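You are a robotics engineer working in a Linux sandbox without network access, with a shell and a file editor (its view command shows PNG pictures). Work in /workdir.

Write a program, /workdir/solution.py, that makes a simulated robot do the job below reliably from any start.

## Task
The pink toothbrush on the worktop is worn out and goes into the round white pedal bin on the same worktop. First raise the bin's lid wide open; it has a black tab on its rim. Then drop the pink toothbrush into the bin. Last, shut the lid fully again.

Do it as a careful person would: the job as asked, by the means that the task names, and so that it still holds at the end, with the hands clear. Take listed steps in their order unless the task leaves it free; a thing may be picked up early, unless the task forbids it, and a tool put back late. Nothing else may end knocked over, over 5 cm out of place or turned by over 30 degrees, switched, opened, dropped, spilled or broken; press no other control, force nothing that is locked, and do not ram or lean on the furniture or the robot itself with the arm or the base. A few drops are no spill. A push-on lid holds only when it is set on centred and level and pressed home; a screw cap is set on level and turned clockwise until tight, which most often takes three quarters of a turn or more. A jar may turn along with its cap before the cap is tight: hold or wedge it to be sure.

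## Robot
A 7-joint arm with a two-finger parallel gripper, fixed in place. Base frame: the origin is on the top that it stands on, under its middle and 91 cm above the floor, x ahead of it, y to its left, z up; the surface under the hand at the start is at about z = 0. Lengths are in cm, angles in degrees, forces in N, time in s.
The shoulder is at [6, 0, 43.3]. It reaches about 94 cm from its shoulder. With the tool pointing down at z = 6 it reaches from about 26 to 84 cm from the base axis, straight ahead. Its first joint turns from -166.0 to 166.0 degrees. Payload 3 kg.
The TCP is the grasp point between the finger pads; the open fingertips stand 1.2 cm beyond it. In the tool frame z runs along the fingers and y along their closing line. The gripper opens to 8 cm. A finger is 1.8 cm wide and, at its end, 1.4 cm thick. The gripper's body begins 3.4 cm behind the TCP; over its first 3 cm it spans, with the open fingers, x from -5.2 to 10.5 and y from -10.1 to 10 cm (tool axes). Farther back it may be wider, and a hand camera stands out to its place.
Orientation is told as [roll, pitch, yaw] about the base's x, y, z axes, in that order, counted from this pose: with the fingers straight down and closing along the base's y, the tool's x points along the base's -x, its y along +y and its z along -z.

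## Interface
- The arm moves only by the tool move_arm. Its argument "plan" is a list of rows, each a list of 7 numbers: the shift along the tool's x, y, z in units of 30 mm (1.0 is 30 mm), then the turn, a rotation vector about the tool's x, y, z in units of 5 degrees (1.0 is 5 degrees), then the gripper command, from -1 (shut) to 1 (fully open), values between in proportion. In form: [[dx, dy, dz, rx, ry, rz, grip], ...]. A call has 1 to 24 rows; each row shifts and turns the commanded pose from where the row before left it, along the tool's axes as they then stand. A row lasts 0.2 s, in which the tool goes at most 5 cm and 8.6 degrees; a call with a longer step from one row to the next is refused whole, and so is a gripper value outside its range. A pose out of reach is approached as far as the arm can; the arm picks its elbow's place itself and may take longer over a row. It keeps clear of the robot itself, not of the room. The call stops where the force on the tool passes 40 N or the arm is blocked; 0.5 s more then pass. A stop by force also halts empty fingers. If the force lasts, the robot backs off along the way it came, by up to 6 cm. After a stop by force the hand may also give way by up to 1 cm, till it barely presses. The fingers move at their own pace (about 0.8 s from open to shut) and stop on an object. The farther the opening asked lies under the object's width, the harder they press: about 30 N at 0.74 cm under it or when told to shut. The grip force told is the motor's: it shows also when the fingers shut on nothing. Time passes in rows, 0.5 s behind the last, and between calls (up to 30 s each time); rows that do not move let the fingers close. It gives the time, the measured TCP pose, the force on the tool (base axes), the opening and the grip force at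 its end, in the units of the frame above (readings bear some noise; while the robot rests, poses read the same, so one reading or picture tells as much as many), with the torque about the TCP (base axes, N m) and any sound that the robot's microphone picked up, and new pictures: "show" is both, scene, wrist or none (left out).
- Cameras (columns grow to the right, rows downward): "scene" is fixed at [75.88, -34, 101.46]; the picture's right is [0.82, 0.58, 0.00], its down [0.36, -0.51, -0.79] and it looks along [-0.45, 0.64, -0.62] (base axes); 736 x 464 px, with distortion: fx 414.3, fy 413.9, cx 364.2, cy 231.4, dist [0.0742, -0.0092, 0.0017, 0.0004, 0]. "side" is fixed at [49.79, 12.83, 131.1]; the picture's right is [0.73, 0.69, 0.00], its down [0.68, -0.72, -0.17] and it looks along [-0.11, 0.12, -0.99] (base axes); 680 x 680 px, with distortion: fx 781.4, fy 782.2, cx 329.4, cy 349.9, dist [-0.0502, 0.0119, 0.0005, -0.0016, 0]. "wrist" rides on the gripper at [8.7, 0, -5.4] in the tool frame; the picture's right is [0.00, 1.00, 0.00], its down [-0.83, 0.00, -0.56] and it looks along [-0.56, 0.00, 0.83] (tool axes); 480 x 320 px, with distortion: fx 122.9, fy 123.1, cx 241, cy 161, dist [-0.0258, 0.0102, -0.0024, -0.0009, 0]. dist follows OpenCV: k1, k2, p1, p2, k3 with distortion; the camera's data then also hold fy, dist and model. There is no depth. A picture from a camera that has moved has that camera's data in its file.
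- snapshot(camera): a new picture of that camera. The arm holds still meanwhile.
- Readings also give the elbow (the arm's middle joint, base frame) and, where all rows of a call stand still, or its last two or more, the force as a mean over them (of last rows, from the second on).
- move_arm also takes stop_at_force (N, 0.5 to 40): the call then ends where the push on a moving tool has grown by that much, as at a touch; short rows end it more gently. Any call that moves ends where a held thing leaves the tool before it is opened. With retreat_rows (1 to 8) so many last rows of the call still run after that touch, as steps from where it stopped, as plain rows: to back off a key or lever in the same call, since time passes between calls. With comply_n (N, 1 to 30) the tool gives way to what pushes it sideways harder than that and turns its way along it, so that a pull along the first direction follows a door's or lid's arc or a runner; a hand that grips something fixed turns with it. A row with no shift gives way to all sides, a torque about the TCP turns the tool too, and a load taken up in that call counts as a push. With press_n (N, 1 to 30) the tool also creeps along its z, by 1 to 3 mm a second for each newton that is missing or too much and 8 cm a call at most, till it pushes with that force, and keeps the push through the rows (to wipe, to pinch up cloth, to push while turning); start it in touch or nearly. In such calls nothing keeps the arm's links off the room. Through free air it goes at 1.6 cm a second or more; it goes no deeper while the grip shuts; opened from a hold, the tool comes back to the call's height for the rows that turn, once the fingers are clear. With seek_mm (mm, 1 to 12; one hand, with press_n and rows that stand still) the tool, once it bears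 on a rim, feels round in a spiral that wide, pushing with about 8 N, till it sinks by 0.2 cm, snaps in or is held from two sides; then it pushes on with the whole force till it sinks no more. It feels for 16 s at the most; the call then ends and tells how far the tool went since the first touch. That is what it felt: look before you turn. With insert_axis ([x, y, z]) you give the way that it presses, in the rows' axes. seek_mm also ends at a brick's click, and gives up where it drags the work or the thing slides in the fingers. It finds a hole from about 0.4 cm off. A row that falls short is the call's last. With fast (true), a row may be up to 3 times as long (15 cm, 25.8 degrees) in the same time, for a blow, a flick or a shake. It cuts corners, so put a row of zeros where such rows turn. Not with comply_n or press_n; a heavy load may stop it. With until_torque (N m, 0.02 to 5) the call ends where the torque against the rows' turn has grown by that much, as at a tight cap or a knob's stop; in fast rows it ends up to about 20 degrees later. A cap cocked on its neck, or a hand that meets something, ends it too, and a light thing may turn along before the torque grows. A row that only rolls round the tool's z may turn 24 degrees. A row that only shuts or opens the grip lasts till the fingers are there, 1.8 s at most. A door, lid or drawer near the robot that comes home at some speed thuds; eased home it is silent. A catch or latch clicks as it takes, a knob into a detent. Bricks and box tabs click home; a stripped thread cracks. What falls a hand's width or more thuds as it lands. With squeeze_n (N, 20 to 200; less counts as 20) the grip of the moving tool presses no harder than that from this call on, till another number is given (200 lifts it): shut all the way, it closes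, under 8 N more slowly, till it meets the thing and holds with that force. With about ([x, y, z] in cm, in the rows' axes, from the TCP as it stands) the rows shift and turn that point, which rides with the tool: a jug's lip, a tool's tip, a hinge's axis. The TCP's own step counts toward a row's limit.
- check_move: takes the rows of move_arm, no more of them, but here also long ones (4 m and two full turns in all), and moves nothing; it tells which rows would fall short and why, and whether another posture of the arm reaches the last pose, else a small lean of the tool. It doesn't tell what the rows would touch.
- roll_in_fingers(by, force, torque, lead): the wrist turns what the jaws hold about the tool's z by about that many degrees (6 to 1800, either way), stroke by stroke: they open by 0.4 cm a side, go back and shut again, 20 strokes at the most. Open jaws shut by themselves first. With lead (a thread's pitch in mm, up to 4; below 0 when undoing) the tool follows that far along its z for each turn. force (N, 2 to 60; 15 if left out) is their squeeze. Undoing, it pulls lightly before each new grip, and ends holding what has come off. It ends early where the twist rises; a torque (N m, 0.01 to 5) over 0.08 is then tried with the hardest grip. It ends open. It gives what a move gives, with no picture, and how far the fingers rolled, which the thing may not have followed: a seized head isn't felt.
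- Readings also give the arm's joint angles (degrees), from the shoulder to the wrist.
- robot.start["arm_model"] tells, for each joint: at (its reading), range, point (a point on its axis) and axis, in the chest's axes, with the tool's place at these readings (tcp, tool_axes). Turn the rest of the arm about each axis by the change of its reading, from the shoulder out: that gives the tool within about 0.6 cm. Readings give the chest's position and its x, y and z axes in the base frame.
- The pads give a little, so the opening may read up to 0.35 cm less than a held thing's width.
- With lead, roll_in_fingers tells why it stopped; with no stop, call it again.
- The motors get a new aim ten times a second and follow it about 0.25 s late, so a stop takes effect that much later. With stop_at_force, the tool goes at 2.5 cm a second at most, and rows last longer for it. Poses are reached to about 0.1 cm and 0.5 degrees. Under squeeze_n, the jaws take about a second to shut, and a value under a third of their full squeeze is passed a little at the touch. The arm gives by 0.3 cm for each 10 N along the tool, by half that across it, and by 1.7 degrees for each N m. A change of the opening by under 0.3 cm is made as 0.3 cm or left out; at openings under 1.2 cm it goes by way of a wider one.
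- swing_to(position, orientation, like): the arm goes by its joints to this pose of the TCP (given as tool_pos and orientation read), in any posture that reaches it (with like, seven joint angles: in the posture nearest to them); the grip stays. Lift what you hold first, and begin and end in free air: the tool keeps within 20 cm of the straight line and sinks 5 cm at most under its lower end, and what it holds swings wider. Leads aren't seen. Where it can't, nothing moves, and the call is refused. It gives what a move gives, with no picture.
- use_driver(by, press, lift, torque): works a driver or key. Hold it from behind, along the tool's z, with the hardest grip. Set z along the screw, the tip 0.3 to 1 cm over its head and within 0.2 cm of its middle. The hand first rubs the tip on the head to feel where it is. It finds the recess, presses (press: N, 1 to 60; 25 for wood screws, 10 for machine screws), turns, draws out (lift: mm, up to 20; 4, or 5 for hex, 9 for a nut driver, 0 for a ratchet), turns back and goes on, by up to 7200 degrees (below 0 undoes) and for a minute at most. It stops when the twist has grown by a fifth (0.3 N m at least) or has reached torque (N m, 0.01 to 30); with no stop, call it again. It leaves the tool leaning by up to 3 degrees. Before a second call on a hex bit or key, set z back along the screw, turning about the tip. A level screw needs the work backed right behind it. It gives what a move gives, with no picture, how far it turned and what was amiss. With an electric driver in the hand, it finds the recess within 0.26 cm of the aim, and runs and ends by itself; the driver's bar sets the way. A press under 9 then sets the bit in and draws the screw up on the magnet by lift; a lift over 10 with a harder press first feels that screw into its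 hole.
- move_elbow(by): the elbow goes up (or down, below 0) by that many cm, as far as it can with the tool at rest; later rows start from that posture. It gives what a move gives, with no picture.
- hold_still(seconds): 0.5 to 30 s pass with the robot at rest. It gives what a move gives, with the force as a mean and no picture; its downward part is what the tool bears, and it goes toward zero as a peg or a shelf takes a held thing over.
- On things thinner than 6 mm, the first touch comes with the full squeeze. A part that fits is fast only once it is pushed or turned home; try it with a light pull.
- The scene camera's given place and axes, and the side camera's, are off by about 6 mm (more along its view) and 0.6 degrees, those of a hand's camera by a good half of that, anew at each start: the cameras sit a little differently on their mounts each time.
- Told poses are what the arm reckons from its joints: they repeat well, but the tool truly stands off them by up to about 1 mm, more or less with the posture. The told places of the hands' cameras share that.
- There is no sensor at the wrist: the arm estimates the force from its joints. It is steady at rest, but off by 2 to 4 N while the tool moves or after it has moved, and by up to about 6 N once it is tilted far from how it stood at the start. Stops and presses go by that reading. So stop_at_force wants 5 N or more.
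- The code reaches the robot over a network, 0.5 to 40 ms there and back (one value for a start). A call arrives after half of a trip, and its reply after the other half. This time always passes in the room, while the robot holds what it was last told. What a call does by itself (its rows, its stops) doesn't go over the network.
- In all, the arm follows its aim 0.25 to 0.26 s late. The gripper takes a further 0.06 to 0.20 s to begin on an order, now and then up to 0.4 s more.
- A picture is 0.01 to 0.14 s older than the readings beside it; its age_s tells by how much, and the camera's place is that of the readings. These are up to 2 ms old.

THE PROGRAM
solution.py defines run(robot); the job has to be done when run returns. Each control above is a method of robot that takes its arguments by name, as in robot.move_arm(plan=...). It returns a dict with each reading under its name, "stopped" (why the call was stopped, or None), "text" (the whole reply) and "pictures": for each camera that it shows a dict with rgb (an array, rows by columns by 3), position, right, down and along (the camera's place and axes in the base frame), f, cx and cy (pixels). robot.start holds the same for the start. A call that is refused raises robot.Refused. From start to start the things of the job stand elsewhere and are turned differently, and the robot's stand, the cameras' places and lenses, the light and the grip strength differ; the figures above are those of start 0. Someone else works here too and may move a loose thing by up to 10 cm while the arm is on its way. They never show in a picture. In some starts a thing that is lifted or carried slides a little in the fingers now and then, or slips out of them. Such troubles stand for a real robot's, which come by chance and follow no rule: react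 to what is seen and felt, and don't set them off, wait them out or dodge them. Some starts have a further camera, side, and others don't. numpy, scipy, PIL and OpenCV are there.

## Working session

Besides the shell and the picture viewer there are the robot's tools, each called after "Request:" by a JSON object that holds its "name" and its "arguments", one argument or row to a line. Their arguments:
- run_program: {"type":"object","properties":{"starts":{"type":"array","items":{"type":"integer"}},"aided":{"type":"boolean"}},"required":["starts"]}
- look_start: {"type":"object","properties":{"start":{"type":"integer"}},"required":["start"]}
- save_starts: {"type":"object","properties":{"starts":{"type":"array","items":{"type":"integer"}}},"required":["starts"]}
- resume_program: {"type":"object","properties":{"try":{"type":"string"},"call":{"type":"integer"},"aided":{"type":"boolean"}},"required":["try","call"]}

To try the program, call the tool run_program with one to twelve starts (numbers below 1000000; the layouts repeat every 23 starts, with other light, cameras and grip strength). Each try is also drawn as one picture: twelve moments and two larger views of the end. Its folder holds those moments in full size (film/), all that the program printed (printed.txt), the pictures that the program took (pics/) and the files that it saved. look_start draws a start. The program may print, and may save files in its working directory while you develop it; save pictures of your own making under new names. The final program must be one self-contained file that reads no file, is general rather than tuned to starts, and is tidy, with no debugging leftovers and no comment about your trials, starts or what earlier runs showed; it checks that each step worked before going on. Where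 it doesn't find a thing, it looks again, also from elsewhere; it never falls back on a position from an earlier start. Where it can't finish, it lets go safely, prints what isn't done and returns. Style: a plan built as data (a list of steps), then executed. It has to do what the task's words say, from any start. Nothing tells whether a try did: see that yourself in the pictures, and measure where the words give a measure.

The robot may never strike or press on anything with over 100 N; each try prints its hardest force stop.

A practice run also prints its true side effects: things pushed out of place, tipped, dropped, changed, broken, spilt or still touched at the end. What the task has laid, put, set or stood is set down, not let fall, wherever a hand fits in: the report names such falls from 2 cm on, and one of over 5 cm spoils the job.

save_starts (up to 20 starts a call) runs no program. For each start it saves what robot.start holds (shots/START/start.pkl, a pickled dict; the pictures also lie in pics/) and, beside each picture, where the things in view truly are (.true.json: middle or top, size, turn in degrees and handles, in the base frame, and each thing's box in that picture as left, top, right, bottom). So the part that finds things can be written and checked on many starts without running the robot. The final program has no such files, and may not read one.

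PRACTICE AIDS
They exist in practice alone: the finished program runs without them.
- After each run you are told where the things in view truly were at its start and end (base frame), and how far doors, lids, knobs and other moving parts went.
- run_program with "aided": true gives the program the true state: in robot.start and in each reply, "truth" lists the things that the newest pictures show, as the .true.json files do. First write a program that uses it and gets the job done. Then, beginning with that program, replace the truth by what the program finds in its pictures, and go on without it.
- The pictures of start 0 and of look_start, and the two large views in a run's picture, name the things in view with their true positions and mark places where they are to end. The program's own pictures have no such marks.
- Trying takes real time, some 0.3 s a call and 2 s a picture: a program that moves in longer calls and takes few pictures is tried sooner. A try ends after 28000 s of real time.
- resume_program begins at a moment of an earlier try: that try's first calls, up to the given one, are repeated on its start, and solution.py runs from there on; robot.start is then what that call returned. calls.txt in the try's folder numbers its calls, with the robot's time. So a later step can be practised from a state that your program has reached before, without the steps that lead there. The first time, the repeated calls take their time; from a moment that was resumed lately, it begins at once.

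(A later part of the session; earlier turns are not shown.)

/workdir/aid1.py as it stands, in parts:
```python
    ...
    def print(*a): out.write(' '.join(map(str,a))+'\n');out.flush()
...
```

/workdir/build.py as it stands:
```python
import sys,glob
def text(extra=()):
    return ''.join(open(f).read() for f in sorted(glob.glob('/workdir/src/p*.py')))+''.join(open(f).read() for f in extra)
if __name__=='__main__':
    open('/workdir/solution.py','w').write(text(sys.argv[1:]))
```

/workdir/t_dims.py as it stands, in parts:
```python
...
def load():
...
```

```bash
cd /workdir/runs/038_start460 && ls . pics film && cut -c1-220 calls.txt | sed -n 1,110p
```

```text
.:
calls.txt
film
film.png
pics
printed.txt
solution.py

film:
00_0s.png
01_20s.png
02_48s.png
03_62s.png
04_73s.png
05_86s.png
06_102s.png
07_117s.png
08_143s.png
09_156s.png
10_181s.png
11_194s.png

pics:
000_scene.json
000_scene.png
000_side.json
000_side.png
000_wrist.json
000_wrist.png
010_wrist.json
010_wrist.png
024_wrist.json
024_wrist.png
033_wrist.json
033_wrist.png
034_scene.json
034_scene.png
035_side.json
035_side.png
036_scene.json
036_scene.png
037_side.json
037_side.png
038_wrist.json
038_wrist.png
059_wrist.json
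059_wrist.png
062_wrist.json
062_wrist.png
071_wrist.json
071_wrist.png
087_wrist.json
087_wrist.png
099_wrist.json
099_wrist.png
100_scene.json
100_scene.png
101_side.json
101_side.png
111_wrist.json
111_wrist.png
112_scene.json
112_scene.png
113_side.json
113_side.png
1 13.9 s move_arm
2 16.9 s move_arm
3 18.6 s move_arm
4 19.9 s move_arm
5 21.3 s move_arm
6 22.6 s move_arm
7 23.9 s move_arm
8 23.9 s snapshot
9 36.4 s move_arm
10 40.0 s move_arm
11 41.4 s move_arm
12 42.7 s move_arm
13 44.1 s move_arm
14 45.4 s move_arm
15 46.9 s move_arm
16 48.2 s move_arm
17 49.5 s move_arm
18 51.0 s move_arm
19 51.0 s snapshot
20 56.3 s move_arm
21 61.6 s move_arm
22 62.8 s move_arm
23 65.5 s move_arm
24 67.1 s move_arm
25 67.1 s snapshot
26 67.2 s snapshot
27 67.3 s snapshot
28 72.5 s snapshot
29 72.7 s snapshot
30 72.9 s snapshot
31 74.2 s move_arm
32 80.6 s move_arm
33 82.8 s move_arm
34 84.3 s move_arm
35 85.7 s move_arm
36 87.0 s move_arm
37 88.3 s move_arm
38 89.7 s move_arm
39 91.0 s move_arm
40 92.3 s move_arm
41 93.7 s move_arm
42 95.0 s move_arm
43 96.5 s move_arm
44 97.8 s move_arm
45 98.7 s move_arm
46 99.5 s move_arm
47 99.5 s snapshot
48 101.6 s move_arm
49 101.7 s snapshot
50 103.9 s move_arm
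51 105.4 s move_arm
52 106.7 s move_arm
53 109.5 s move_arm
54 117.4 s move_arm
55 120.7 s move_arm
56 120.8 s snapshot
57 122.2 s move_arm
58 123.3 s move_arm
59 124.9 s hold_still
60 125.6 s move_arm
61 127.5 s move_arm
62 128.8 s move_arm
63 130.2 s move_arm
64 131.5 s move_arm
65 132.9 s move_arm
66 134.2 s move_arm
67 135.7 s move_arm
68 137.0 s move_arm
69 138.4 s move_arm
70 138.4 s snapshot
71 143.3 s move_arm
72 145.2 s move_arm
73 147.4 s move_arm
74 148.7 s move_arm
75 150.1 s move_arm
76 151.4 s move_arm
77 152.7 s move_arm
78 154.1 s move_arm
79 155.4 s move_arm
80 155.4 s snapshot
81 156.2 s snapshot
82 156.3 s snapshot
83 162.9 s move_arm
84 166.5 s move_arm
85 170.0 s move_arm
86 173.3 s move_arm
87 175.1 s move_arm
88 179.6 s move_arm
89 181.2 s move_arm
90 181.2 s snapshot
91 181.3 s snapshot
92 181.4 s snapshot
93 186.3 s move_arm
94 187.6 s move_arm
95 189.0 s move_arm
96 190.3 s move_arm
97 191.7 s move_arm
98 193.0 s move_arm
99 194.1 s move_arm
```

View /workdir/runs/038_start460/film.png

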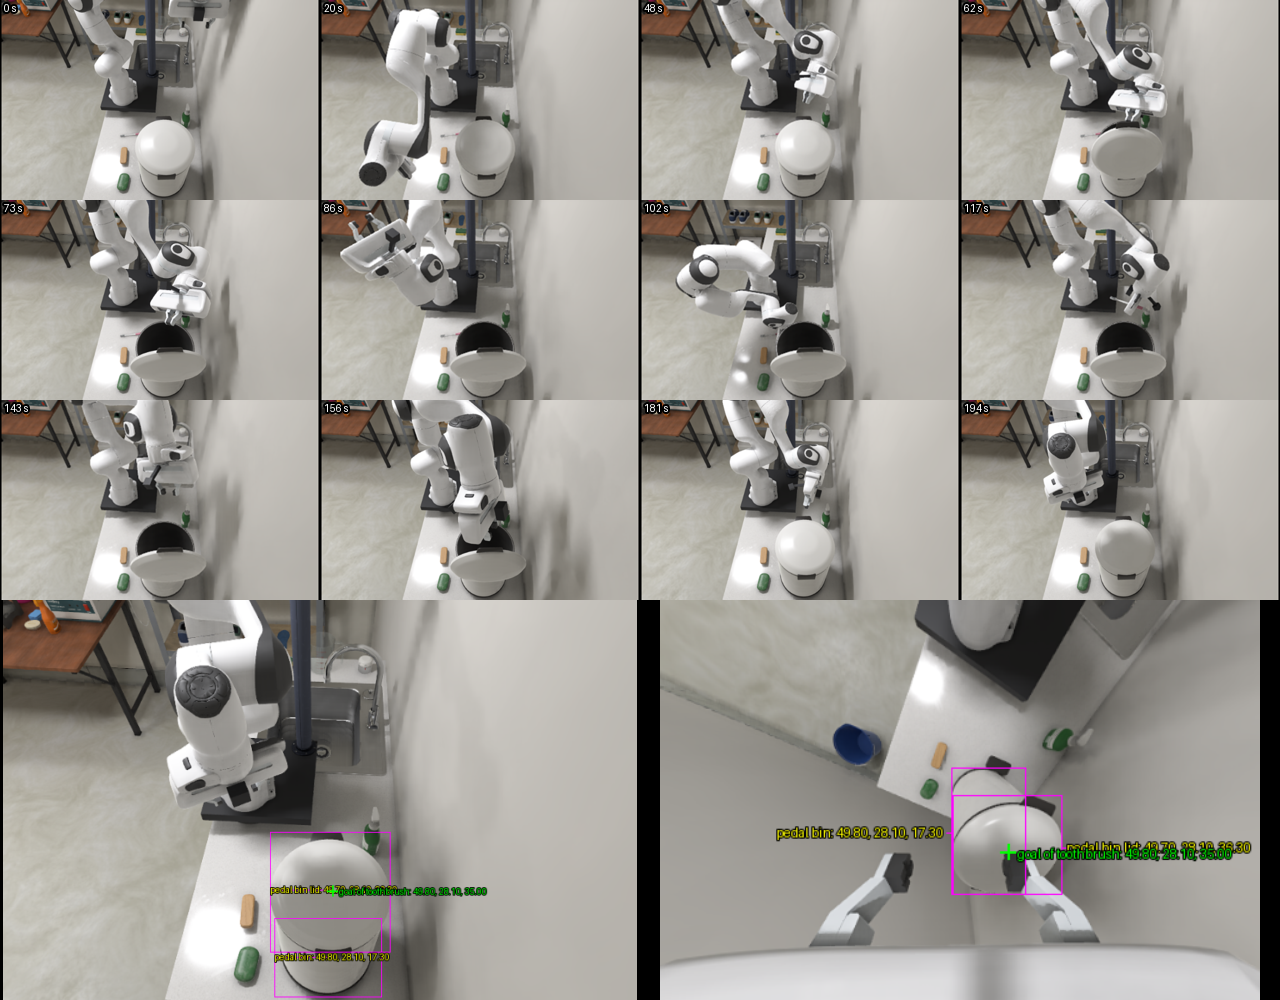

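```bash
cd /workdir && cp solution.py /tmp/clean_038.py && cat dbg.py && cat calls.py && python build.py dbg.py
```

```text
import pickle,time,builtins,traceback
_run=run
def run(robot):
    out=open('out.txt','w');T0=time.time();G=globals()
    def log(*a): out.write('%4.0f '%(time.time()-T0)+' '.join(map(str,a))+'\n');out.flush()
    G['print']=lambda *a:(log('PRINT',*a),builtins.print(*a))
    np.set_printoptions(precision=1,suppress=True,linewidth=200)
    SHOTS=[];J=[];CALLS=[]
    def wrap(owner,name,after):
        f=G[name] if owner is None else getattr(owner,name)
        def g(*a,**k):
            t=time.time()
            try: r=f(*a,**k)
            except Trouble as e:
                if name in('plan_task','call'): log(name,'RAISED',e,'%.0fs'%(time.time()-t),*[J[0].arm.reading[k] for k in('clock','tool_pos','orientation','gripper_width','contact_force')])
                raise
            after(r,*a,**k);return r
        G.__setitem__(name,g) if owner is None else setattr(owner,name,g)
    fb=lambda b:'None' if b is None else '(%.1f %.1f %.1f %.1f)'%astuple(b)
    wrap(Job,'__init__',lambda r,j,*a:J.append(j))
    def snap(r,j,cam):
        SHOTS.append(dict(cam=cam,reading=r,error=j.camera_errors[cam],world=j.world and (astuple(j.world.top),astuple(j.world.bin),[tuple(c) for c in j.world.clutter])))
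    wrap(Job,'snapshot',snap)
    wrap(None,'plan_task',lambda r,w,task,*a:log('plan',task.route.__qualname__.split('_task')[0],'way %.2f slack %.2f cost %.2f'%(r[0].slack,r[1].slack,r[1].cost),r[1].joints[0].round(),r[1].genes[7:].round()))
    wrap(Job,'refitted',lambda r,*a:log('  refit slack %.2f cost %.2f'%(r.slack,r.cost)))
    wrap(Arm,'travel',lambda r,arm,way:r or log('  TRAVEL OFF'))
    wrap(Job,'track_bin',lambda r,j:log('track',len(SHOTS)-1,fb(j.world.bin),'like %.2f'%likeness([r],j.world.bin),len(j.bin_views)))
    wrap(None,'find_bin',lambda r,v:log('find_bin',fb(r)))
    wrap(None,'find_worktop',lambda r,*a:log('top %.0f'%r[0],np.array(astuple(r[1]))))
    wrap(None,'find_clutter',lambda r,*a:log('clutter',[np.r_[c.middle[:2],c.height].round().tolist() for c in r],J[0].camera_errors))
    wrap(None,'sight_brush',lambda r,*a:log('  sight',len(SHOTS)-1,r and (r.brush.grip[:2],'%.0f pink %.2f head %.3f d %.0f'%(r.brush.yaw%360,*r[1:]))))
    wrap(None,'lies_in_bin',lambda r,*a:log('inbin',r))
    wrap(None,'widest_opening',lambda r,*a:log('final',r))
    def called(_,arm,c,**k):
        r=arm.reading;w=J[0].world;CALLS.append(dict(c=c,k=k,r={a:b for a,b in r.items() if a!='pictures'},world=w and (astuple(w.top),astuple(w.bin))));h=[x for x in r['text'].split('\n') if 'heard' in x]
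        if h or length(np.array(r['contact_force']))>9 or (len(k.get('plan',[]))==1 and not any(k['plan'][0][:6])): log('     #%d'%(len(CALLS)+len(SHOTS)),h,r['contact_force'],'w',r['gripper_width'],r['tool_pos'],'t',r['clock'])
    wrap(Arm,'call',called)
    try: _run(robot)
    except Exception: log(traceback.format_exc());raise
    finally:
        log('clock',J[0].arm.reading['clock']);pickle.dump(SHOTS,open('shots.pkl','wb'));pickle.dump(CALLS,open('calls.pkl','wb'))
from dev import *
np.set_printoptions(precision=2,suppress=True,linewidth=220)
C=pickle.load(open(f'runs/{sys.argv[1]}/calls.pkl','rb'))
for c in C:
    r=c['r']
    if float(sys.argv[2])<=r['clock']<=float(sys.argv[3]):
        p,R=pose_of(r);low=p[2]-abs(R[2])@[.9,r['gripper_width']/2+1.4,1.2]
        print(r['clock'],len(c['k'].get('plan',[])),{k:v for k,v in c['k'].items() if k!='plan'},r['tool_pos'],r['orientation'],'low %.2f'%low,'F',r['contact_force'],'w',r['gripper_width'],r['joint angles'],r['stopped'] or '')
```

Request:
{"name": "run_program", "arguments": {
  "starts": [460]
}}

```text
start 460: the program ran to its end; ended at 186 s after 90 calls; force stops 0; side effects: none; picture: runs/039_start460/film.png
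truly, at the start (base frame, cm): pedal bin lid middle [49.7, 28.1, 36.3], turned to -0.0 degrees (shut 0.0, open 94.0); toothbrush middle [27.3, 9.9, 0.8], turned -78.0 degrees; pedal bin middle [49.8, 28.1, 17.3], turned -85.0 degrees
truly, at the end (base frame, cm): pedal bin lid middle [49.7, 28.0, 36.3], turned to -0.0 degrees (shut 0.0, open 94.0); pedal bin middle [49.8, 28.0, 17.3], turned -84.0 degrees
truly, parts that move: pedal bin lid turns from 0 (shut) to 94 (open) degrees: -0 at the start, -0 to 89.9 on the way, -0 at the end; soap dispenser pump slides from 0 (shut) to 13 (open) mm: -0 at the start, -0 to -0 on the way, -0 at the end; pedal turns from 0 (shut) to 6 (open) degrees: -0 at the start, -0 to -0 on the way, -0 at the end
Done: the toothbrush is in the bin and the lid is shut.
```

```bash
cd /workdir && cat > solution.py <<'E'
def run(robot):
    print({k: v for k, v in robot.start.items() if k in ("clock", "stopped", "tool_pos", "orientation", "contact_force", "gripper_width", "joint angles")})
E
```

```text
(no output)
```

Request:
{"name": "resume_program", "arguments": {
  "try": "038_start460",
  "call": 52
}}

```text
start 460: the program ran to its end; ended at 107 s after 0 calls; force stops 1, the hardest at 40 N; side effects: toothbrush is still touched; picture: runs/040_start460/film.png
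truly, at the start (base frame, cm): pedal bin lid middle [49.7, 28.1, 36.3], turned to -0.0 degrees (shut 0.0, open 94.0); toothbrush middle [27.3, 9.9, 0.8], turned -78.0 degrees; pedal bin middle [49.8, 28.1, 17.3], turned -85.0 degrees
truly, at the end (base frame, cm): pedal bin lid middle [63.6, 29.4, 47.5], turned to 90.0 degrees (shut 0.0, open 94.0); toothbrush middle [27.2, 9.9, 0.9], turned -85.0 degrees; pedal bin middle [49.8, 28.1, 17.3], turned -85.0 degrees; nail brush middle [42.0, 5.3, 1.7], turned 5.0 degrees; pedal middle [34.9, 26.8, 3.9], turned to -0.0 degrees (shut 0.0, open 6.0); bar of soap middle [56.0, 7.3, 1.5], turned -5.0 degrees; soap dispenser middle [17.0, 40.8, 6.9], turned 0.0 degrees; soap dispenser pump middle [16.0, 40.8, 15.8], slid to -0.0 (shut 0.0, open 1.3)
truly, parts that move: pedal bin lid turns from 0 (shut) to 94 (open) degrees: -0 at the start, -0 to 90 on the way, 90 at the end; soap dispenser pump slides from 0 (shut) to 13 (open) mm: -0 at the start, -0 to -0 on the way, -0 at the end; pedal turns from 0 (shut) to 6 (open) degrees: -0 at the start, -0 to -0 on the way, -0 at the end
{'stopped': 'stopped in row 1: the force on the tool passed its limit at 40 N (the readings are from after the stop); the commanded pose is now the measured one', 'clock': 106.7, 'tool_pos': [26.88, 11.92, 1.99], 'orientation': [-2.4, -15.7, -90.5], 'contact_force': [-0.7, 0.8, 2.3], 'gripper_width': 1.21, 'joint angles': [-43.6, 61.3, 46.6, 154.5, -108.8, 60.3, -164.0]}
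```

Request:
{"name": "resume_program", "arguments": {
  "try": "038_start460",
  "call": 51
}}

```text
start 460: the program ran to its end; ended at 105 s after 0 calls; force stops 0; side effects: none; picture: runs/041_start460/film.png
truly, at the start (base frame, cm): pedal bin lid middle [49.7, 28.1, 36.3], turned to -0.0 degrees (shut 0.0, open 94.0); toothbrush middle [27.3, 9.9, 0.8], turned -78.0 degrees; pedal bin middle [49.8, 28.1, 17.3], turned -85.0 degrees
truly, at the end (base frame, cm): pedal bin lid middle [63.6, 29.4, 47.5], turned to 90.0 degrees (shut 0.0, open 94.0); toothbrush middle [27.3, 9.9, 0.8], turned -78.0 degrees; pedal bin middle [49.8, 28.1, 17.3], turned -85.0 degrees; nail brush middle [42.0, 5.3, 1.7], turned 5.0 degrees; pedal middle [34.9, 26.8, 3.9], turned to -0.0 degrees (shut 0.0, open 6.0); bar of soap middle [56.0, 7.3, 1.5], turned -5.0 degrees; soap dispenser middle [17.0, 40.8, 6.9], turned 0.0 degrees; soap dispenser pump middle [16.0, 40.8, 15.8], slid to -0.0 (shut 0.0, open 1.3)
truly, parts that move: pedal bin lid turns from 0 (shut) to 94 (open) degrees: -0 at the start, -0 to 90 on the way, 90 at the end; soap dispenser pump slides from 0 (shut) to 13 (open) mm: -0 at the start, -0 to -0 on the way, -0 at the end; pedal turns from 0 (shut) to 6 (open) degrees: -0 at the start, -0 to -0 on the way, -0 at the end
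{'stopped': None, 'clock': 105.4, 'tool_pos': [26.89, 11.84, 1.67], 'orientation': [-2.5, -15.7, -90.5], 'contact_force': [-0.8, 1.5, -1.0], 'gripper_width': 3.61, 'joint angles': [-43.3, 61.7, 46.0, 154.1, -109.2, 60.3, -163.9]}
```

```bash
cd /workdir && python build.py && cmp solution.py /tmp/clean_038.py && echo restored
```

```text
restored
```

Request:
{"name": "run_program", "arguments": {
  "starts": [472,473,474,475,476,477,478,479,480,481,482,489]
}}

```text
start 472: the program ran to its end; ended at 194 s after 98 calls; force stops 0; side effects: none; picture: runs/042_start472/film.png
truly, at the start (base frame, cm): pedal bin lid middle [47.5, -8.3, 36.3], turned to -0.0 degrees (shut 0.0, open 94.0); toothbrush middle [27.2, -33.2, 0.8], turned 128.0 degrees; pedal bin middle [47.6, -8.3, 17.3], turned -103.0 degrees
truly, at the end (base frame, cm): pedal bin lid middle [47.5, -8.2, 36.3], turned to -0.0 degrees (shut 0.0, open 94.0); pedal bin middle [47.6, -8.3, 17.3], turned -103.0 degrees
truly, parts that move: pedal bin lid turns from 0 (shut) to 94 (open) degrees: -0 at the start, -0 to 85.5 on the way, -0 at the end; pedal turns from 0 (shut) to 6 (open) degrees: -0 at the start, -0 to -0 on the way, -0 at the end; soap dispenser pump slides from 0 (shut) to 13 (open) mm: -0 at the start, -0 to -0 on the way, -0 at the end; top sink unit drawer slides from 0 (shut) to 475 (open) mm: 0 at the start, 0 to 0 on the way, 0 at the end; second sink unit drawer slides from 0 (shut) to 475 (open) mm: 0 at the start, 0 to 0 on the way, 0 at the end
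Done: the toothbrush is in the bin and the lid is shut.

start 473: the program ran to its end; ended at 305 s after 161 calls; force stops 0; side effects: none; picture: runs/042_start473/film.png
truly, at the start (base frame, cm): pedal bin lid middle [46.2, -20.6, 36.3], turned to -0.0 degrees (shut 0.0, open 94.0); toothbrush middle [2.4, -28.7, 0.8], turned -123.0 degrees; pedal bin middle [46.2, -20.7, 17.3], turned -178.0 degrees
truly, at the end (base frame, cm): pedal bin lid middle [46.2, -20.7, 36.3], turned to -0.0 degrees (shut 0.0, open 94.0); pedal bin middle [46.2, -20.8, 17.3], turned -178.0 degrees
truly, parts that move: pedal bin lid turns from 0 (shut) to 94 (open) degrees: -0 at the start, -0 to 90.5 on the way, -0 at the end; soap dispenser pump slides from 0 (shut) to 13 (open) mm: -0 at the start, -0 to -0 on the way, -0 at the end; pedal turns from 0 (shut) to 6 (open) degrees: -0 at the start, -0 to -0 on the way, -0 at the end; top sink unit drawer slides from 0 (shut) to 475 (open) mm: 0 at the start, 0 to 0 on the way, 0 at the end; second sink unit drawer slides from 0 (shut) to 475 (open) mm: 0 at the start, 0 to 0 on the way, 0 at the end; third sink unit drawer slides from 0 (shut) to 475 (open) mm: 0 at the start, 0 to 0 on the way, 0 at the end
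drop the toothbrush into the bin: a move was stopped (stopped in row 10: the held thing left the tool; the commanded pose is now the measured one)
drop the toothbrush into the bin: a move was stopped (stopped in row 1: the held thing left the tool; the commanded pose is now the measured one)
Done: the toothbrush is in the bin and the lid is shut.

start 474: the program ran to its end; ended at 268 s after 156 calls; force stops 0; side effects: none; picture: runs/042_start474/film.png
truly, at the start (base frame, cm): pedal bin lid middle [49.4, -19.8, 36.3], turned to -0.0 degrees (shut 0.0, open 94.0); toothbrush middle [10.5, -28.7, 0.8], turned -6.0 degrees; pedal bin middle [49.4, -19.9, 17.3], turned -147.0 degrees
truly, at the end (base frame, cm): pedal bin lid middle [49.4, -19.9, 36.3], turned to -0.0 degrees (shut 0.0, open 94.0); pedal bin middle [49.5, -20.0, 17.3], turned -147.0 degrees
truly, parts that move: pedal bin lid turns from 0 (shut) to 94 (open) degrees: -0 at the start, -0 to 89.6 on the way, -0 at the end; soap dispenser pump slides from 0 (shut) to 13 (open) mm: -0 at the start, -0 to -0 on the way, -0 at the end; pedal turns from 0 (shut) to 6 (open) degrees: -0 at the start, -0 to -0 on the way, -0 at the end; top sink unit drawer slides from 0 (shut) to 475 (open) mm: 0 at the start, 0 to 0 on the way, 0 at the end; second sink unit drawer slides from 0 (shut) to 475 (open) mm: 0 at the start, 0 to 0 on the way, 0 at the end; third sink unit drawer slides from 0 (shut) to 475 (open) mm: 0 at the start, 0 to 0 on the way, 0 at the end
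drop the toothbrush into the bin: the toothbrush lies otherwise than it did
drop the toothbrush into the bin: the toothbrush had to be drawn out of a tight place first
Done: the toothbrush is in the bin and the lid is shut.

start 475: the program ran to its end; ended at 202 s after 122 calls; force stops 0; side effects: none; picture: runs/042_start475/film.png
truly, at the start (base frame, cm): pedal bin lid middle [38.5, -34.9, 36.3], turned to -0.0 degrees (shut 0.0, open 94.0); toothbrush middle [2.3, -23.3, 0.8], turned -72.0 degrees; pedal bin middle [38.5, -35.0, 17.3], turned -142.0 degrees
truly, at the end (base frame, cm): pedal bin lid middle [38.5, -34.9, 36.3], turned to -0.0 degrees (shut 0.0, open 94.0); pedal bin middle [38.5, -35.0, 17.3], turned -142.0 degrees
truly, parts that move: pedal bin lid turns from 0 (shut) to 94 (open) degrees: -0 at the start, -0 to 90.6 on the way, -0 at the end; pedal turns from 0 (shut) to 6 (open) degrees: -0 at the start, -0 to -0 on the way, -0 at the end; soap dispenser pump slides from 0 (shut) to 13 (open) mm: -0 at the start, -0 to -0 on the way, -0 at the end
drop the toothbrush into the bin: the toothbrush lies otherwise than it did
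Done: the toothbrush is in the bin and the lid is shut.

start 476: the program ran to its end; ended at 172 s after 90 calls; force stops 0; side effects: none; picture: runs/042_start476/film.png
truly, at the start (base frame, cm): pedal bin lid middle [41.3, -25.6, 36.3], turned to -0.0 degrees (shut 0.0, open 94.0); toothbrush middle [-0.8, -22.6, 0.8], turned 156.0 degrees; pedal bin middle [41.4, -25.5, 17.3], turned -44.0 degrees
truly, at the end (base frame, cm): pedal bin lid middle [41.3, -25.6, 36.3], turned to -0.0 degrees (shut 0.0, open 94.0); pedal bin middle [41.4, -25.5, 17.3], turned -43.0 degrees
truly, parts that move: pedal bin lid turns from 0 (shut) to 94 (open) degrees: -0 at the start, -0 to 90.1 on the way, -0 at the end; pedal turns from 0 (shut) to 6 (open) degrees: -0 at the start, -0 to -0 on the way, -0 at the end; soap dispenser pump slides from 0 (shut) to 13 (open) mm: -0 at the start, -0 to -0 on the way, -0 at the end; second sink unit drawer slides from 0 (shut) to 475 (open) mm: 0 at the start, 0 to 0 on the way, 0 at the end
Done: the toothbrush is in the bin and the lid is shut.

start 477: the program ran to its end; ended at 204 s after 102 calls; force stops 0; side effects: none; picture: runs/042_start477/film.png
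truly, at the start (base frame, cm): pedal bin lid middle [42.4, -22.4, 36.3], turned to -0.0 degrees (shut 0.0, open 94.0); toothbrush middle [4.2, -24.5, 0.8], turned -177.0 degrees; pedal bin middle [42.5, -22.3, 17.3], turned -40.0 degrees
truly, at the end (base frame, cm): pedal bin lid middle [41.9, -22.6, 36.3], turned to -0.0 degrees (shut 0.0, open 94.0); pedal bin middle [42.0, -22.5, 17.3], turned -41.0 degrees
truly, parts that move: pedal bin lid turns from 0 (shut) to 94 (open) degrees: -0 at the start, -0 to 87.7 on the way, -0 at the end; pedal turns from 0 (shut) to 6 (open) degrees: -0 at the start, -0 to -0 on the way, -0 at the end; top sink unit drawer slides from 0 (shut) to 475 (open) mm: 0 at the start, 0 to 0 on the way, 0 at the end; soap dispenser pump slides from 0 (shut) to 13 (open) mm: -0 at the start, -0 to -0 on the way, -0 at the end; second sink unit drawer slides from 0 (shut) to 475 (open) mm: 0 at the start, 0 to 0 on the way, 0 at the end; third sink unit drawer slides from 0 (shut) to 475 (open) mm: 0 at the start, 0 to 0 on the way, 0 at the end
Done: the toothbrush is in the bin and the lid is shut.

start 478: the program ran to its end; ended at 168 s after 92 calls; force stops 0; side effects: none; picture: runs/042_start478/film.png
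truly, at the start (base frame, cm): pedal bin lid middle [38.1, -17.1, 36.3], turned to -0.0 degrees (shut 0.0, open 94.0); toothbrush middle [19.2, -46.2, 0.8], turned 159.0 degrees; pedal bin middle [38.2, -17.0, 17.3], turned -47.0 degrees
truly, at the end (base frame, cm): pedal bin lid middle [38.2, -17.1, 36.3], turned to -0.0 degrees (shut 0.0, open 94.0); pedal bin middle [38.2, -17.1, 17.3], turned -47.0 degrees
truly, parts that move: pedal bin lid turns from 0 (shut) to 94 (open) degrees: -0 at the start, -0 to 90.3 on the way, -0 at the end; pedal turns from 0 (shut) to 6 (open) degrees: -0 at the start, -0 to -0 on the way, -0 at the end; soap dispenser pump slides from 0 (shut) to 13 (open) mm: -0 at the start, -0 to -0 on the way, -0 at the end; top sink unit drawer slides from 0 (shut) to 475 (open) mm: 0 at the start, 0 to 0 on the way, 0 at the end; second sink unit drawer slides from 0 (shut) to 475 (open) mm: 0 at the start, 0 to 0 on the way, 0 at the end
Done: the toothbrush is in the bin and the lid is shut.

start 479: the program ran to its end; ended at 193 s after 104 calls; force stops 0; side effects: none; picture: runs/042_start479/film.png
truly, at the start (base frame, cm): pedal bin lid middle [54.7, -10.3, 36.3], turned to -0.0 degrees (shut 0.0, open 94.0); toothbrush middle [28.9, 1.6, 0.8], turned 96.0 degrees; pedal bin middle [54.8, -10.3, 17.3], turned -91.0 degrees
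truly, at the end (base frame, cm): pedal bin lid middle [54.7, -10.3, 36.3], turned to -0.0 degrees (shut 0.0, open 94.0); pedal bin middle [54.8, -10.3, 17.3], turned -91.0 degrees
truly, parts that move: pedal bin lid turns from 0 (shut) to 94 (open) degrees: -0 at the start, -0 to 88.2 on the way, -0 at the end; pedal turns from 0 (shut) to 6 (open) degrees: -0 at the start, -0 to -0 on the way, -0 at the end; soap dispenser pump slides from 0 (shut) to 13 (open) mm: -0 at the start, -0 to -0 on the way, -0 at the end; top sink unit drawer slides from 0 (shut) to 475 (open) mm: 0 at the start, 0 to 0 on the way, 0 at the end
Done: the toothbrush is in the bin and the lid is shut.

start 480: the program ran to its end; ended at 178 s after 95 calls; force stops 0; side effects: none; picture: runs/042_start480/film.png
truly, at the start (base frame, cm): pedal bin lid middle [29.4, -48.0, 36.3], turned to -0.0 degrees (shut 0.0, open 94.0); toothbrush middle [7.2, -22.1, 0.8], turned 10.0 degrees; pedal bin middle [29.5, -48.0, 17.3], turned -114.0 degrees
truly, at the end (base frame, cm): pedal bin lid middle [29.4, -48.0, 36.3], turned to -0.0 degrees (shut 0.0, open 94.0); pedal bin middle [29.5, -48.0, 17.3], turned -114.0 degrees
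truly, parts that move: pedal bin lid turns from 0 (shut) to 94 (open) degrees: -0 at the start, -0 to 90.4 on the way, -0 at the end; pedal turns from 0 (shut) to 6 (open) degrees: -0 at the start, -0 to -0 on the way, -0 at the end; soap dispenser pump slides from 0 (shut) to 13 (open) mm: -0 at the start, -0 to -0 on the way, -0 at the end; top sink unit drawer slides from 0 (shut) to 475 (open) mm: 0 at the start, 0 to 0 on the way, 0 at the end; second sink unit drawer slides from 0 (shut) to 475 (open) mm: 0 at the start, 0 to 0 on the way, 0 at the end
Done: the toothbrush is in the bin and the lid is shut.

start 481: the program ran to its end; ended at 179 s after 94 calls; force stops 0; side effects: none; picture: runs/042_start481/film.png
truly, at the start (base frame, cm): pedal bin lid middle [48.8, 16.9, 36.3], turned to -0.0 degrees (shut 0.0, open 94.0); toothbrush middle [0.8, -20.8, 0.8], turned 45.0 degrees; pedal bin middle [48.8, 17.0, 17.3], turned 12.0 degrees
truly, at the end (base frame, cm): pedal bin lid middle [48.8, 16.9, 36.3], turned to -0.0 degrees (shut 0.0, open 94.0); pedal bin middle [48.8, 17.0, 17.3], turned 12.0 degrees
truly, parts that move: pedal bin lid turns from 0 (shut) to 94 (open) degrees: -0 at the start, -0 to 90.3 on the way, -0 at the end; pedal turns from 0 (shut) to 6 (open) degrees: -0 at the start, -0 to -0 on the way, -0 at the end; top sink unit drawer slides from 0 (shut) to 475 (open) mm: 0 at the start, 0 to 0 on the way, 0 at the end
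Done: the toothbrush is in the bin and the lid is shut.

start 482: the program ran to its end; ended at 189 s after 102 calls; force stops 0; side effects: none; picture: runs/042_start482/film.png
truly, at the start (base frame, cm): pedal bin lid middle [35.1, -51.7, 36.3], turned to -0.0 degrees (shut 0.0, open 94.0); toothbrush middle [12.1, -21.8, 0.8], turned -169.0 degrees; pedal bin middle [35.2, -51.7, 17.3], turned -71.0 degrees
truly, at the end (base frame, cm): pedal bin lid middle [33.0, -51.4, 36.3], turned to -0.0 degrees (shut 0.0, open 94.0); pedal bin middle [33.1, -51.3, 17.3], turned -76.0 degrees
truly, parts that move: pedal bin lid turns from 0 (shut) to 94 (open) degrees: -0 at the start, -0 to 89 on the way, -0 at the end; pedal turns from 0 (shut) to 6 (open) degrees: -0 at the start, -0 to -0 on the way, -0 at the end; soap dispenser pump slides from 0 (shut) to 13 (open) mm: -0 at the start, -0 to -0 on the way, -0 at the end
Done: the toothbrush is in the bin and the lid is shut.

start 489: the program ran to its end; ended at 283 s after 129 calls; force stops 0; side effects: none; picture: runs/042_start489/film.png
truly, at the start (base frame, cm): pedal bin lid middle [42.0, 19.7, 36.3], turned to -0.0 degrees (shut 0.0, open 94.0); toothbrush middle [13.0, -21.6, 0.8], turned -15.0 degrees; pedal bin middle [42.1, 19.7, 17.3], turned -88.0 degrees
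truly, at the end (base frame, cm): pedal bin lid middle [42.3, 19.7, 36.3], turned to -0.0 degrees (shut 0.0, open 94.0); pedal bin middle [42.4, 19.7, 17.3], turned -89.0 degrees
truly, parts that move: pedal bin lid turns from 0 (shut) to 94 (open) degrees: -0 at the start, -0 to 89.6 on the way, -0 at the end; soap dispenser pump slides from 0 (shut) to 13 (open) mm: -0 at the start, -0 to -0 on the way, -0 at the end; pedal turns from 0 (shut) to 6 (open) degrees: -0 at the start, -0 to -0 on the way, -0 at the end; top sink unit drawer slides from 0 (shut) to 475 (open) mm: 0 at the start, 0 to 0 on the way, 0 at the end; second sink unit drawer slides from 0 (shut) to 475 (open) mm: 0 at the start, 0 to 0 on the way, 0 at the end
Done: the toothbrush is in the bin and the lid is shut.
```

```bash
cd /workdir && cat runs/042_start473/pics/000_wrist.json | head -c 700; echo; cat > t_final.py <<'E'
import json,glob,re,numpy as np,cv2
B={460:(49.8,28.1),461:(58.4,-16.4),462:(33.6,-48.9),463:(52.6,-19.9),464:(47.5,-17.5),465:(39.3,-18.8),466:(42.1,19.7),467:(17.1,-46.1),468:(34.1,-47.2),469:(58.2,-18.3),470:(32.3,37.8),471:(47,-25),
472:(47.6,-8.3),473:(46.2,-20.7),474:(49.4,-19.9),475:(38.5,-35),476:(41.4,-25.5),477:(42,-22.5),478:(38.2,-17),479:(54.8,-10.3),480:(29.5,-48),481:(48.8,17),482:(33.1,-51.3),489:(42.1,19.7)}
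tiles=[]
for d in sorted(glob.glob('runs/038_*')+glob.glob('runs/042_*')):
    s=int(d.split('start')[1]);c=np.array([*B[s],0.])
    best=None
    for f in sorted(glob.glob(d+'/pics/*_wrist.json')):
        j=json.load(open(f));p=np.array(j['position']);A=np.array([j[k] for k in('right','down','along')])
        if p[2]>50 and np.hypot(*(p-c)[:2])<11 and A[2,2]<-0.6: 
            sc=np.hypot(*(p-c)[:2]-0)*0.0+abs(p[2]-60)*0.3+np.hypot(*(p-c)[:2])
            if best is None or sc<best[0]: best=(sc,f,j,p,A)
    if best is None: print(s,'none');tiles.append(np.zeros((240,240,3),np.uint8));continue
    _,f,j,p,A=best;l=A@(c+[0,0,3]-p);u=l[:2]/l[2]*j['f']+[j['cx'],j['cy']]
    im=cv2.imread(f.replace('.json','.png'));t=cv2.getRectSubPix(im,(80,80),tuple(map(float,u)))
    t=cv2.resize((255*(t/255.)**0.6).astype(np.uint8),(240,240),interpolation=cv2.INTER_CUBIC)
    cv2.putText(t,f"{s} {f.split('/')[-1][:3]}",(4,16),0,.55,(0,255,255),1);tiles.append(t)
cv2.imwrite('final_inbin.png',np.vstack([np.hstack(tiles[i:i+6]) for i in range(0,24,6)]))
E
python t_final.py
```

```text
{"position": [31.93, -5.8, 86.85], "right": [0.002, 1.0, -0.0004], "down": [0.8267, -0.0014, 0.5626], "along": [0.5626, -0.0014, -0.8267], "f": 122.9, "cx": 241.0, "cy": 161.0, "fy": 123.1, "dist": [-0.0258, 0.0102, -0.0024, -0.0009, 0], "model": "radial", "age_s": 0.038}
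```

View /workdir/final_inbin.png

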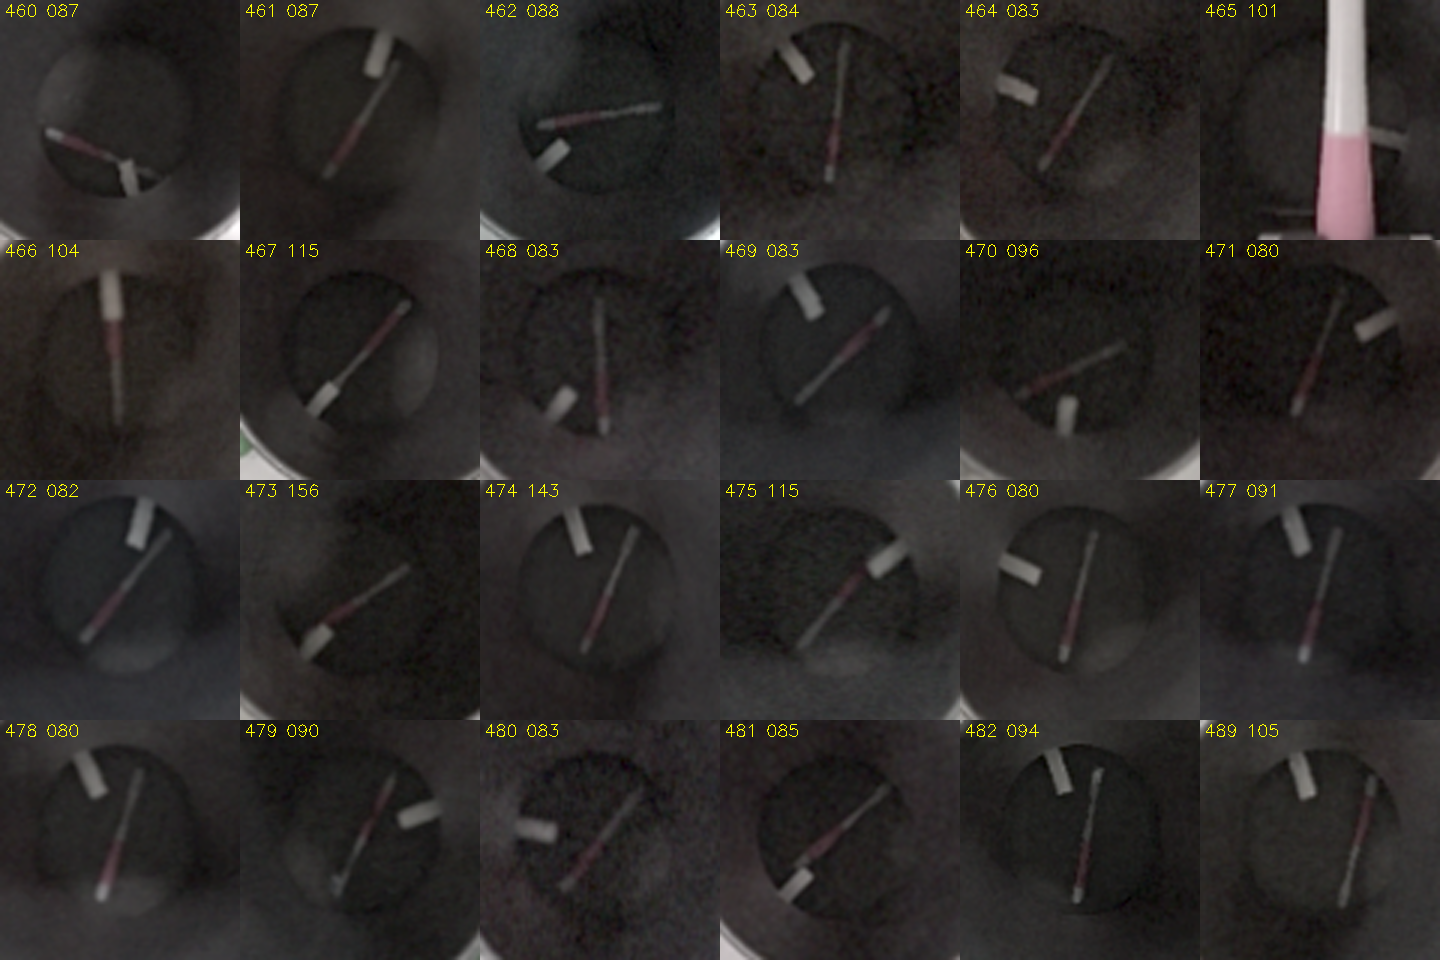

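```bash
cd /workdir && ls runs/038_start465/pics | grep png | tr '\n' ' '; echo; python - <<'E'
import glob,cv2,numpy as np,json
fs=[f for f in sorted(glob.glob('runs/038_start465/pics/*_wrist.png')) if int(f.split('/')[-1][:3])>101]
im=cv2.imread(fs[0]);print(fs[0]);cv2.imwrite('final_465.png',cv2.resize((255*(im/255.)**0.7).astype(np.uint8),None,fx=2,fy=2,interpolation=cv2.INTER_CUBIC))
E
for r in 038_start465 042_start473; do echo $r; grep -n -B5 hold_still runs/$r/calls.txt | cut -d: -f2 | sed 's/^[0-9]*-//' | tr '\n' '|'; echo; done
```

```text
000_scene.png 000_side.png 000_wrist.png 010_wrist.png 024_wrist.png 033_wrist.png 034_scene.png 035_side.png 036_scene.png 037_side.png 038_wrist.png 062_wrist.png 064_wrist.png 073_wrist.png 074_scene.png 075_side.png 076_scene.png 077_side.png 078_wrist.png 090_wrist.png 092_wrist.png 101_wrist.png 115_wrist.png 130_wrist.png 140_wrist.png 141_scene.png 142_side.png 
runs/038_start465/pics/115_wrist.png
038_start465
51 97.8 s snapshot|52 100.0 s move_arm|53 101.4 s move_arm|54 102.5 s move_arm|55 104.4 s move_arm|56 106.4 s hold_still|-|80 142.6 s move_arm|81 146.6 s move_arm|82 146.6 s snapshot|83 148.4 s move_arm|84 149.6 s move_arm|85 151.1 s hold_still|
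042_start473
59 127.4 s move_arm|60 128.9 s move_arm|61 130.1 s move_arm|62 133.4 s move_arm|63 135.6 s move_arm|64 137.6 s hold_still|-|81 157.6 s move_arm|82 159.1 s move_arm|83 160.2 s move_arm|84 163.2 s move_arm|85 163.6 s move_arm|86 165.6 s hold_still|-|115 205.8 s move_arm|116 209.7 s move_arm|117 209.7 s snapshot|118 211.6 s move_arm|119 212.5 s move_arm|120 214.0 s hold_still|
```

View /workdir/final_465.png

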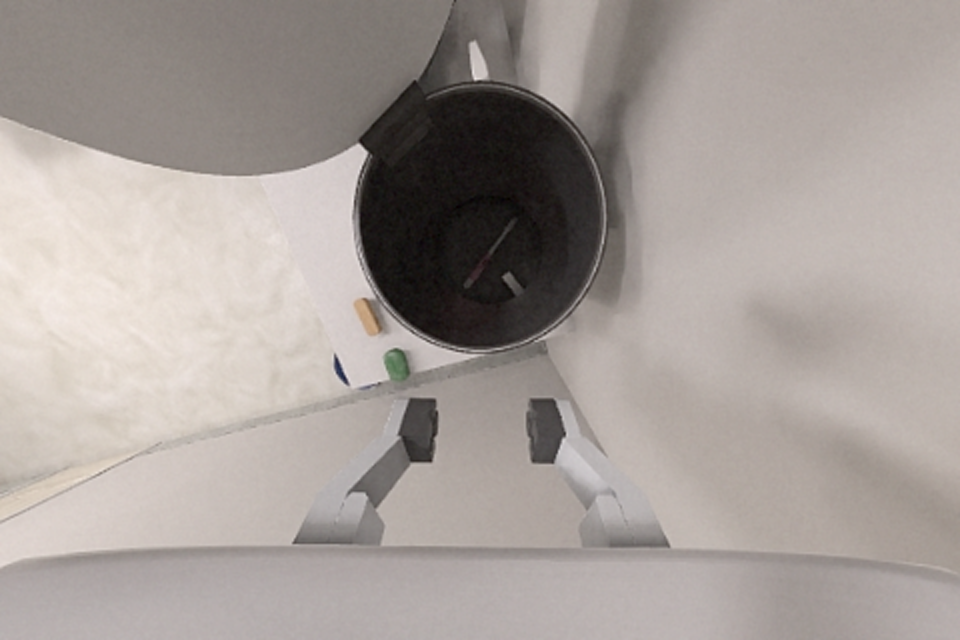

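```bash
cd /workdir && cat > solution.py <<'E'
def run(robot):
    print({k: v for k, v in robot.start.items() if k in ("clock", "stopped", "tool_pos", "gripper_width")})
E
```

```text
(no output)
```

Request:
{"name": "resume_program", "arguments": {
  "try": "038_start465",
  "call": 55
}}

```text
start 465: the program ran to its end; ended at 104 s after 0 calls; force stops 0; side effects: none; picture: runs/043_start465/film.png
truly, at the start (base frame, cm): pedal bin lid middle [39.4, -18.9, 36.3], turned to -0.0 degrees (shut 0.0, open 94.0); toothbrush middle [1.6, -26.4, 0.8], turned 29.0 degrees; pedal bin middle [39.3, -18.8, 17.3], turned 67.0 degrees
truly, at the end (base frame, cm): pedal bin lid middle [26.5, -13.3, 47.5], turned to 90.3 degrees (shut 0.0, open 94.0); toothbrush middle [2.3, -27.8, 0.8], turned 32.0 degrees; pedal bin middle [39.3, -18.8, 17.3], turned 67.0 degrees; top sink unit drawer middle [17.9, -28.5, -12.3], slid to 0.0 (shut 0.0, open 47.5); nail brush middle [20.5, -46.2, 1.7], turned -40.0 degrees; second sink unit drawer middle [17.9, -28.5, -26.9], slid to 0.0 (shut 0.0, open 47.5); bar of soap middle [31.8, -54.7, 1.5], turned -50.0 degrees; soap dispenser middle [26.7, 2.7, 6.9], turned -45.0 degrees
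truly, parts that move: pedal bin lid turns from 0 (shut) to 94 (open) degrees: -0 at the start, -0 to 90.3 on the way, 90.3 at the end; pedal turns from 0 (shut) to 6 (open) degrees: -0 at the start, -0 to -0 on the way, -0 at the end; soap dispenser pump slides from 0 (shut) to 13 (open) mm: -0 at the start, -0 to -0 on the way, -0 at the end; top sink unit drawer slides from 0 (shut) to 475 (open) mm: 0 at the start, 0 to 0 on the way, 0 at the end; second sink unit drawer slides from 0 (shut) to 475 (open) mm: 0 at the start, 0 to 0 on the way, 0 at the end
{'stopped': 'stopped in row 7: the held thing left the tool; the commanded pose is now the measured one', 'clock': 104.4, 'tool_pos': [-0.71, -31.47, 5.47], 'gripper_width': 0.0}
```

Request:
{"name": "resume_program", "arguments": {
  "try": "042_start473",
  "call": 63
}}

```text
start 473: the program ran to its end; ended at 136 s after 0 calls; force stops 0; side effects: none; picture: runs/044_start473/film.png
truly, at the start (base frame, cm): pedal bin lid middle [46.2, -20.6, 36.3], turned to -0.0 degrees (shut 0.0, open 94.0); toothbrush middle [2.4, -28.7, 0.8], turned -123.0 degrees; pedal bin middle [46.2, -20.7, 17.3], turned -178.0 degrees
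truly, at the end (base frame, cm): pedal bin lid middle [46.8, -34.8, 47.5], turned to 90.4 degrees (shut 0.0, open 94.0); toothbrush middle [15.0, -27.3, 1.4], turned -126.0 degrees; pedal bin middle [46.2, -20.8, 17.3], turned -178.0 degrees; nail brush middle [23.4, -42.1, 1.7], turned -40.0 degrees; bar of soap middle [34.7, -50.6, 1.5], turned -50.0 degrees; top sink unit drawer middle [21.4, -25.0, -12.3], slid to 0.0 (shut 0.0, open 47.5); soap dispenser pump middle [29.6, 6.9, 15.8], slid to -0.0 (shut 0.0, open 1.3); soap dispenser middle [30.3, 6.2, 6.9], turned -45.0 degrees; pedal middle [45.6, -5.8, 3.9], turned to -0.0 degrees (shut 0.0, open 6.0)
truly, parts that move: pedal bin lid turns from 0 (shut) to 94 (open) degrees: -0 at the start, -0 to 90.4 on the way, 90.4 at the end; soap dispenser pump slides from 0 (shut) to 13 (open) mm: -0 at the start, -0 to -0 on the way, -0 at the end; pedal turns from 0 (shut) to 6 (open) degrees: -0 at the start, -0 to -0 on the way, -0 at the end; top sink unit drawer slides from 0 (shut) to 475 (open) mm: 0 at the start, 0 to 0 on the way, 0 at the end; second sink unit drawer slides from 0 (shut) to 475 (open) mm: 0 at the start, 0 to 0 on the way, 0 at the end
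{'stopped': 'stopped in row 10: the held thing left the tool; the commanded pose is now the measured one', 'clock': 135.6, 'tool_pos': [13.14, -30.37, 23.14], 'gripper_width': 0.0}
```

Request:
{"name": "resume_program", "arguments": {
  "try": "042_start473",
  "call": 85
}}

```text
start 473: the program ran to its end; ended at 168 s after 0 calls; force stops 0; side effects: toothbrush is still touched; picture: runs/045_start473/film.png
truly, at the start (base frame, cm): pedal bin lid middle [46.2, -20.6, 36.3], turned to -0.0 degrees (shut 0.0, open 94.0); toothbrush middle [2.4, -28.7, 0.8], turned -123.0 degrees; pedal bin middle [46.2, -20.7, 17.3], turned -178.0 degrees
truly, at the end (base frame, cm): pedal bin lid middle [46.8, -34.8, 47.5], turned to 90.4 degrees (shut 0.0, open 94.0); toothbrush middle [27.4, -24.8, 37.9], turned -115.0 degrees; pedal bin middle [46.2, -20.8, 17.3], turned -178.0 degrees; soap dispenser pump middle [29.6, 6.9, 15.8], slid to -0.0 (shut 0.0, open 1.3); pedal middle [45.6, -5.8, 3.9], turned to -0.0 degrees (shut 0.0, open 6.0); nail brush middle [23.4, -42.1, 1.7], turned -40.0 degrees; soap dispenser middle [30.3, 6.2, 6.9], turned -45.0 degrees
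truly, parts that move: pedal bin lid turns from 0 (shut) to 94 (open) degrees: -0 at the start, -0 to 90.4 on the way, 90.4 at the end; top sink unit drawer slides from 0 (shut) to 475 (open) mm: 0 at the start, 0 to 0 on the way, 0 at the end; soap dispenser pump slides from 0 (shut) to 13 (open) mm: -0 at the start, -0 to -0 on the way, -0 at the end; pedal turns from 0 (shut) to 6 (open) degrees: -0 at the start, -0 to -0 on the way, -0 at the end; second sink unit drawer slides from 0 (shut) to 475 (open) mm: 0 at the start, 0 to 0 on the way, 0 at the end; third sink unit drawer slides from 0 (shut) to 475 (open) mm: 0 at the start, 0 to 0 on the way, 0 at the end
{'stopped': None, 'clock': 168.5, 'tool_pos': [28.71, -21.82, 38.83], 'gripper_width': 1.4}
```

```bash
cd /workdir && python build.py && cmp solution.py runs/042_start489/solution.py && cmp solution.py runs/038_start460/solution.py && echo "final file = tested file"
```

```text
final file = tested file
```

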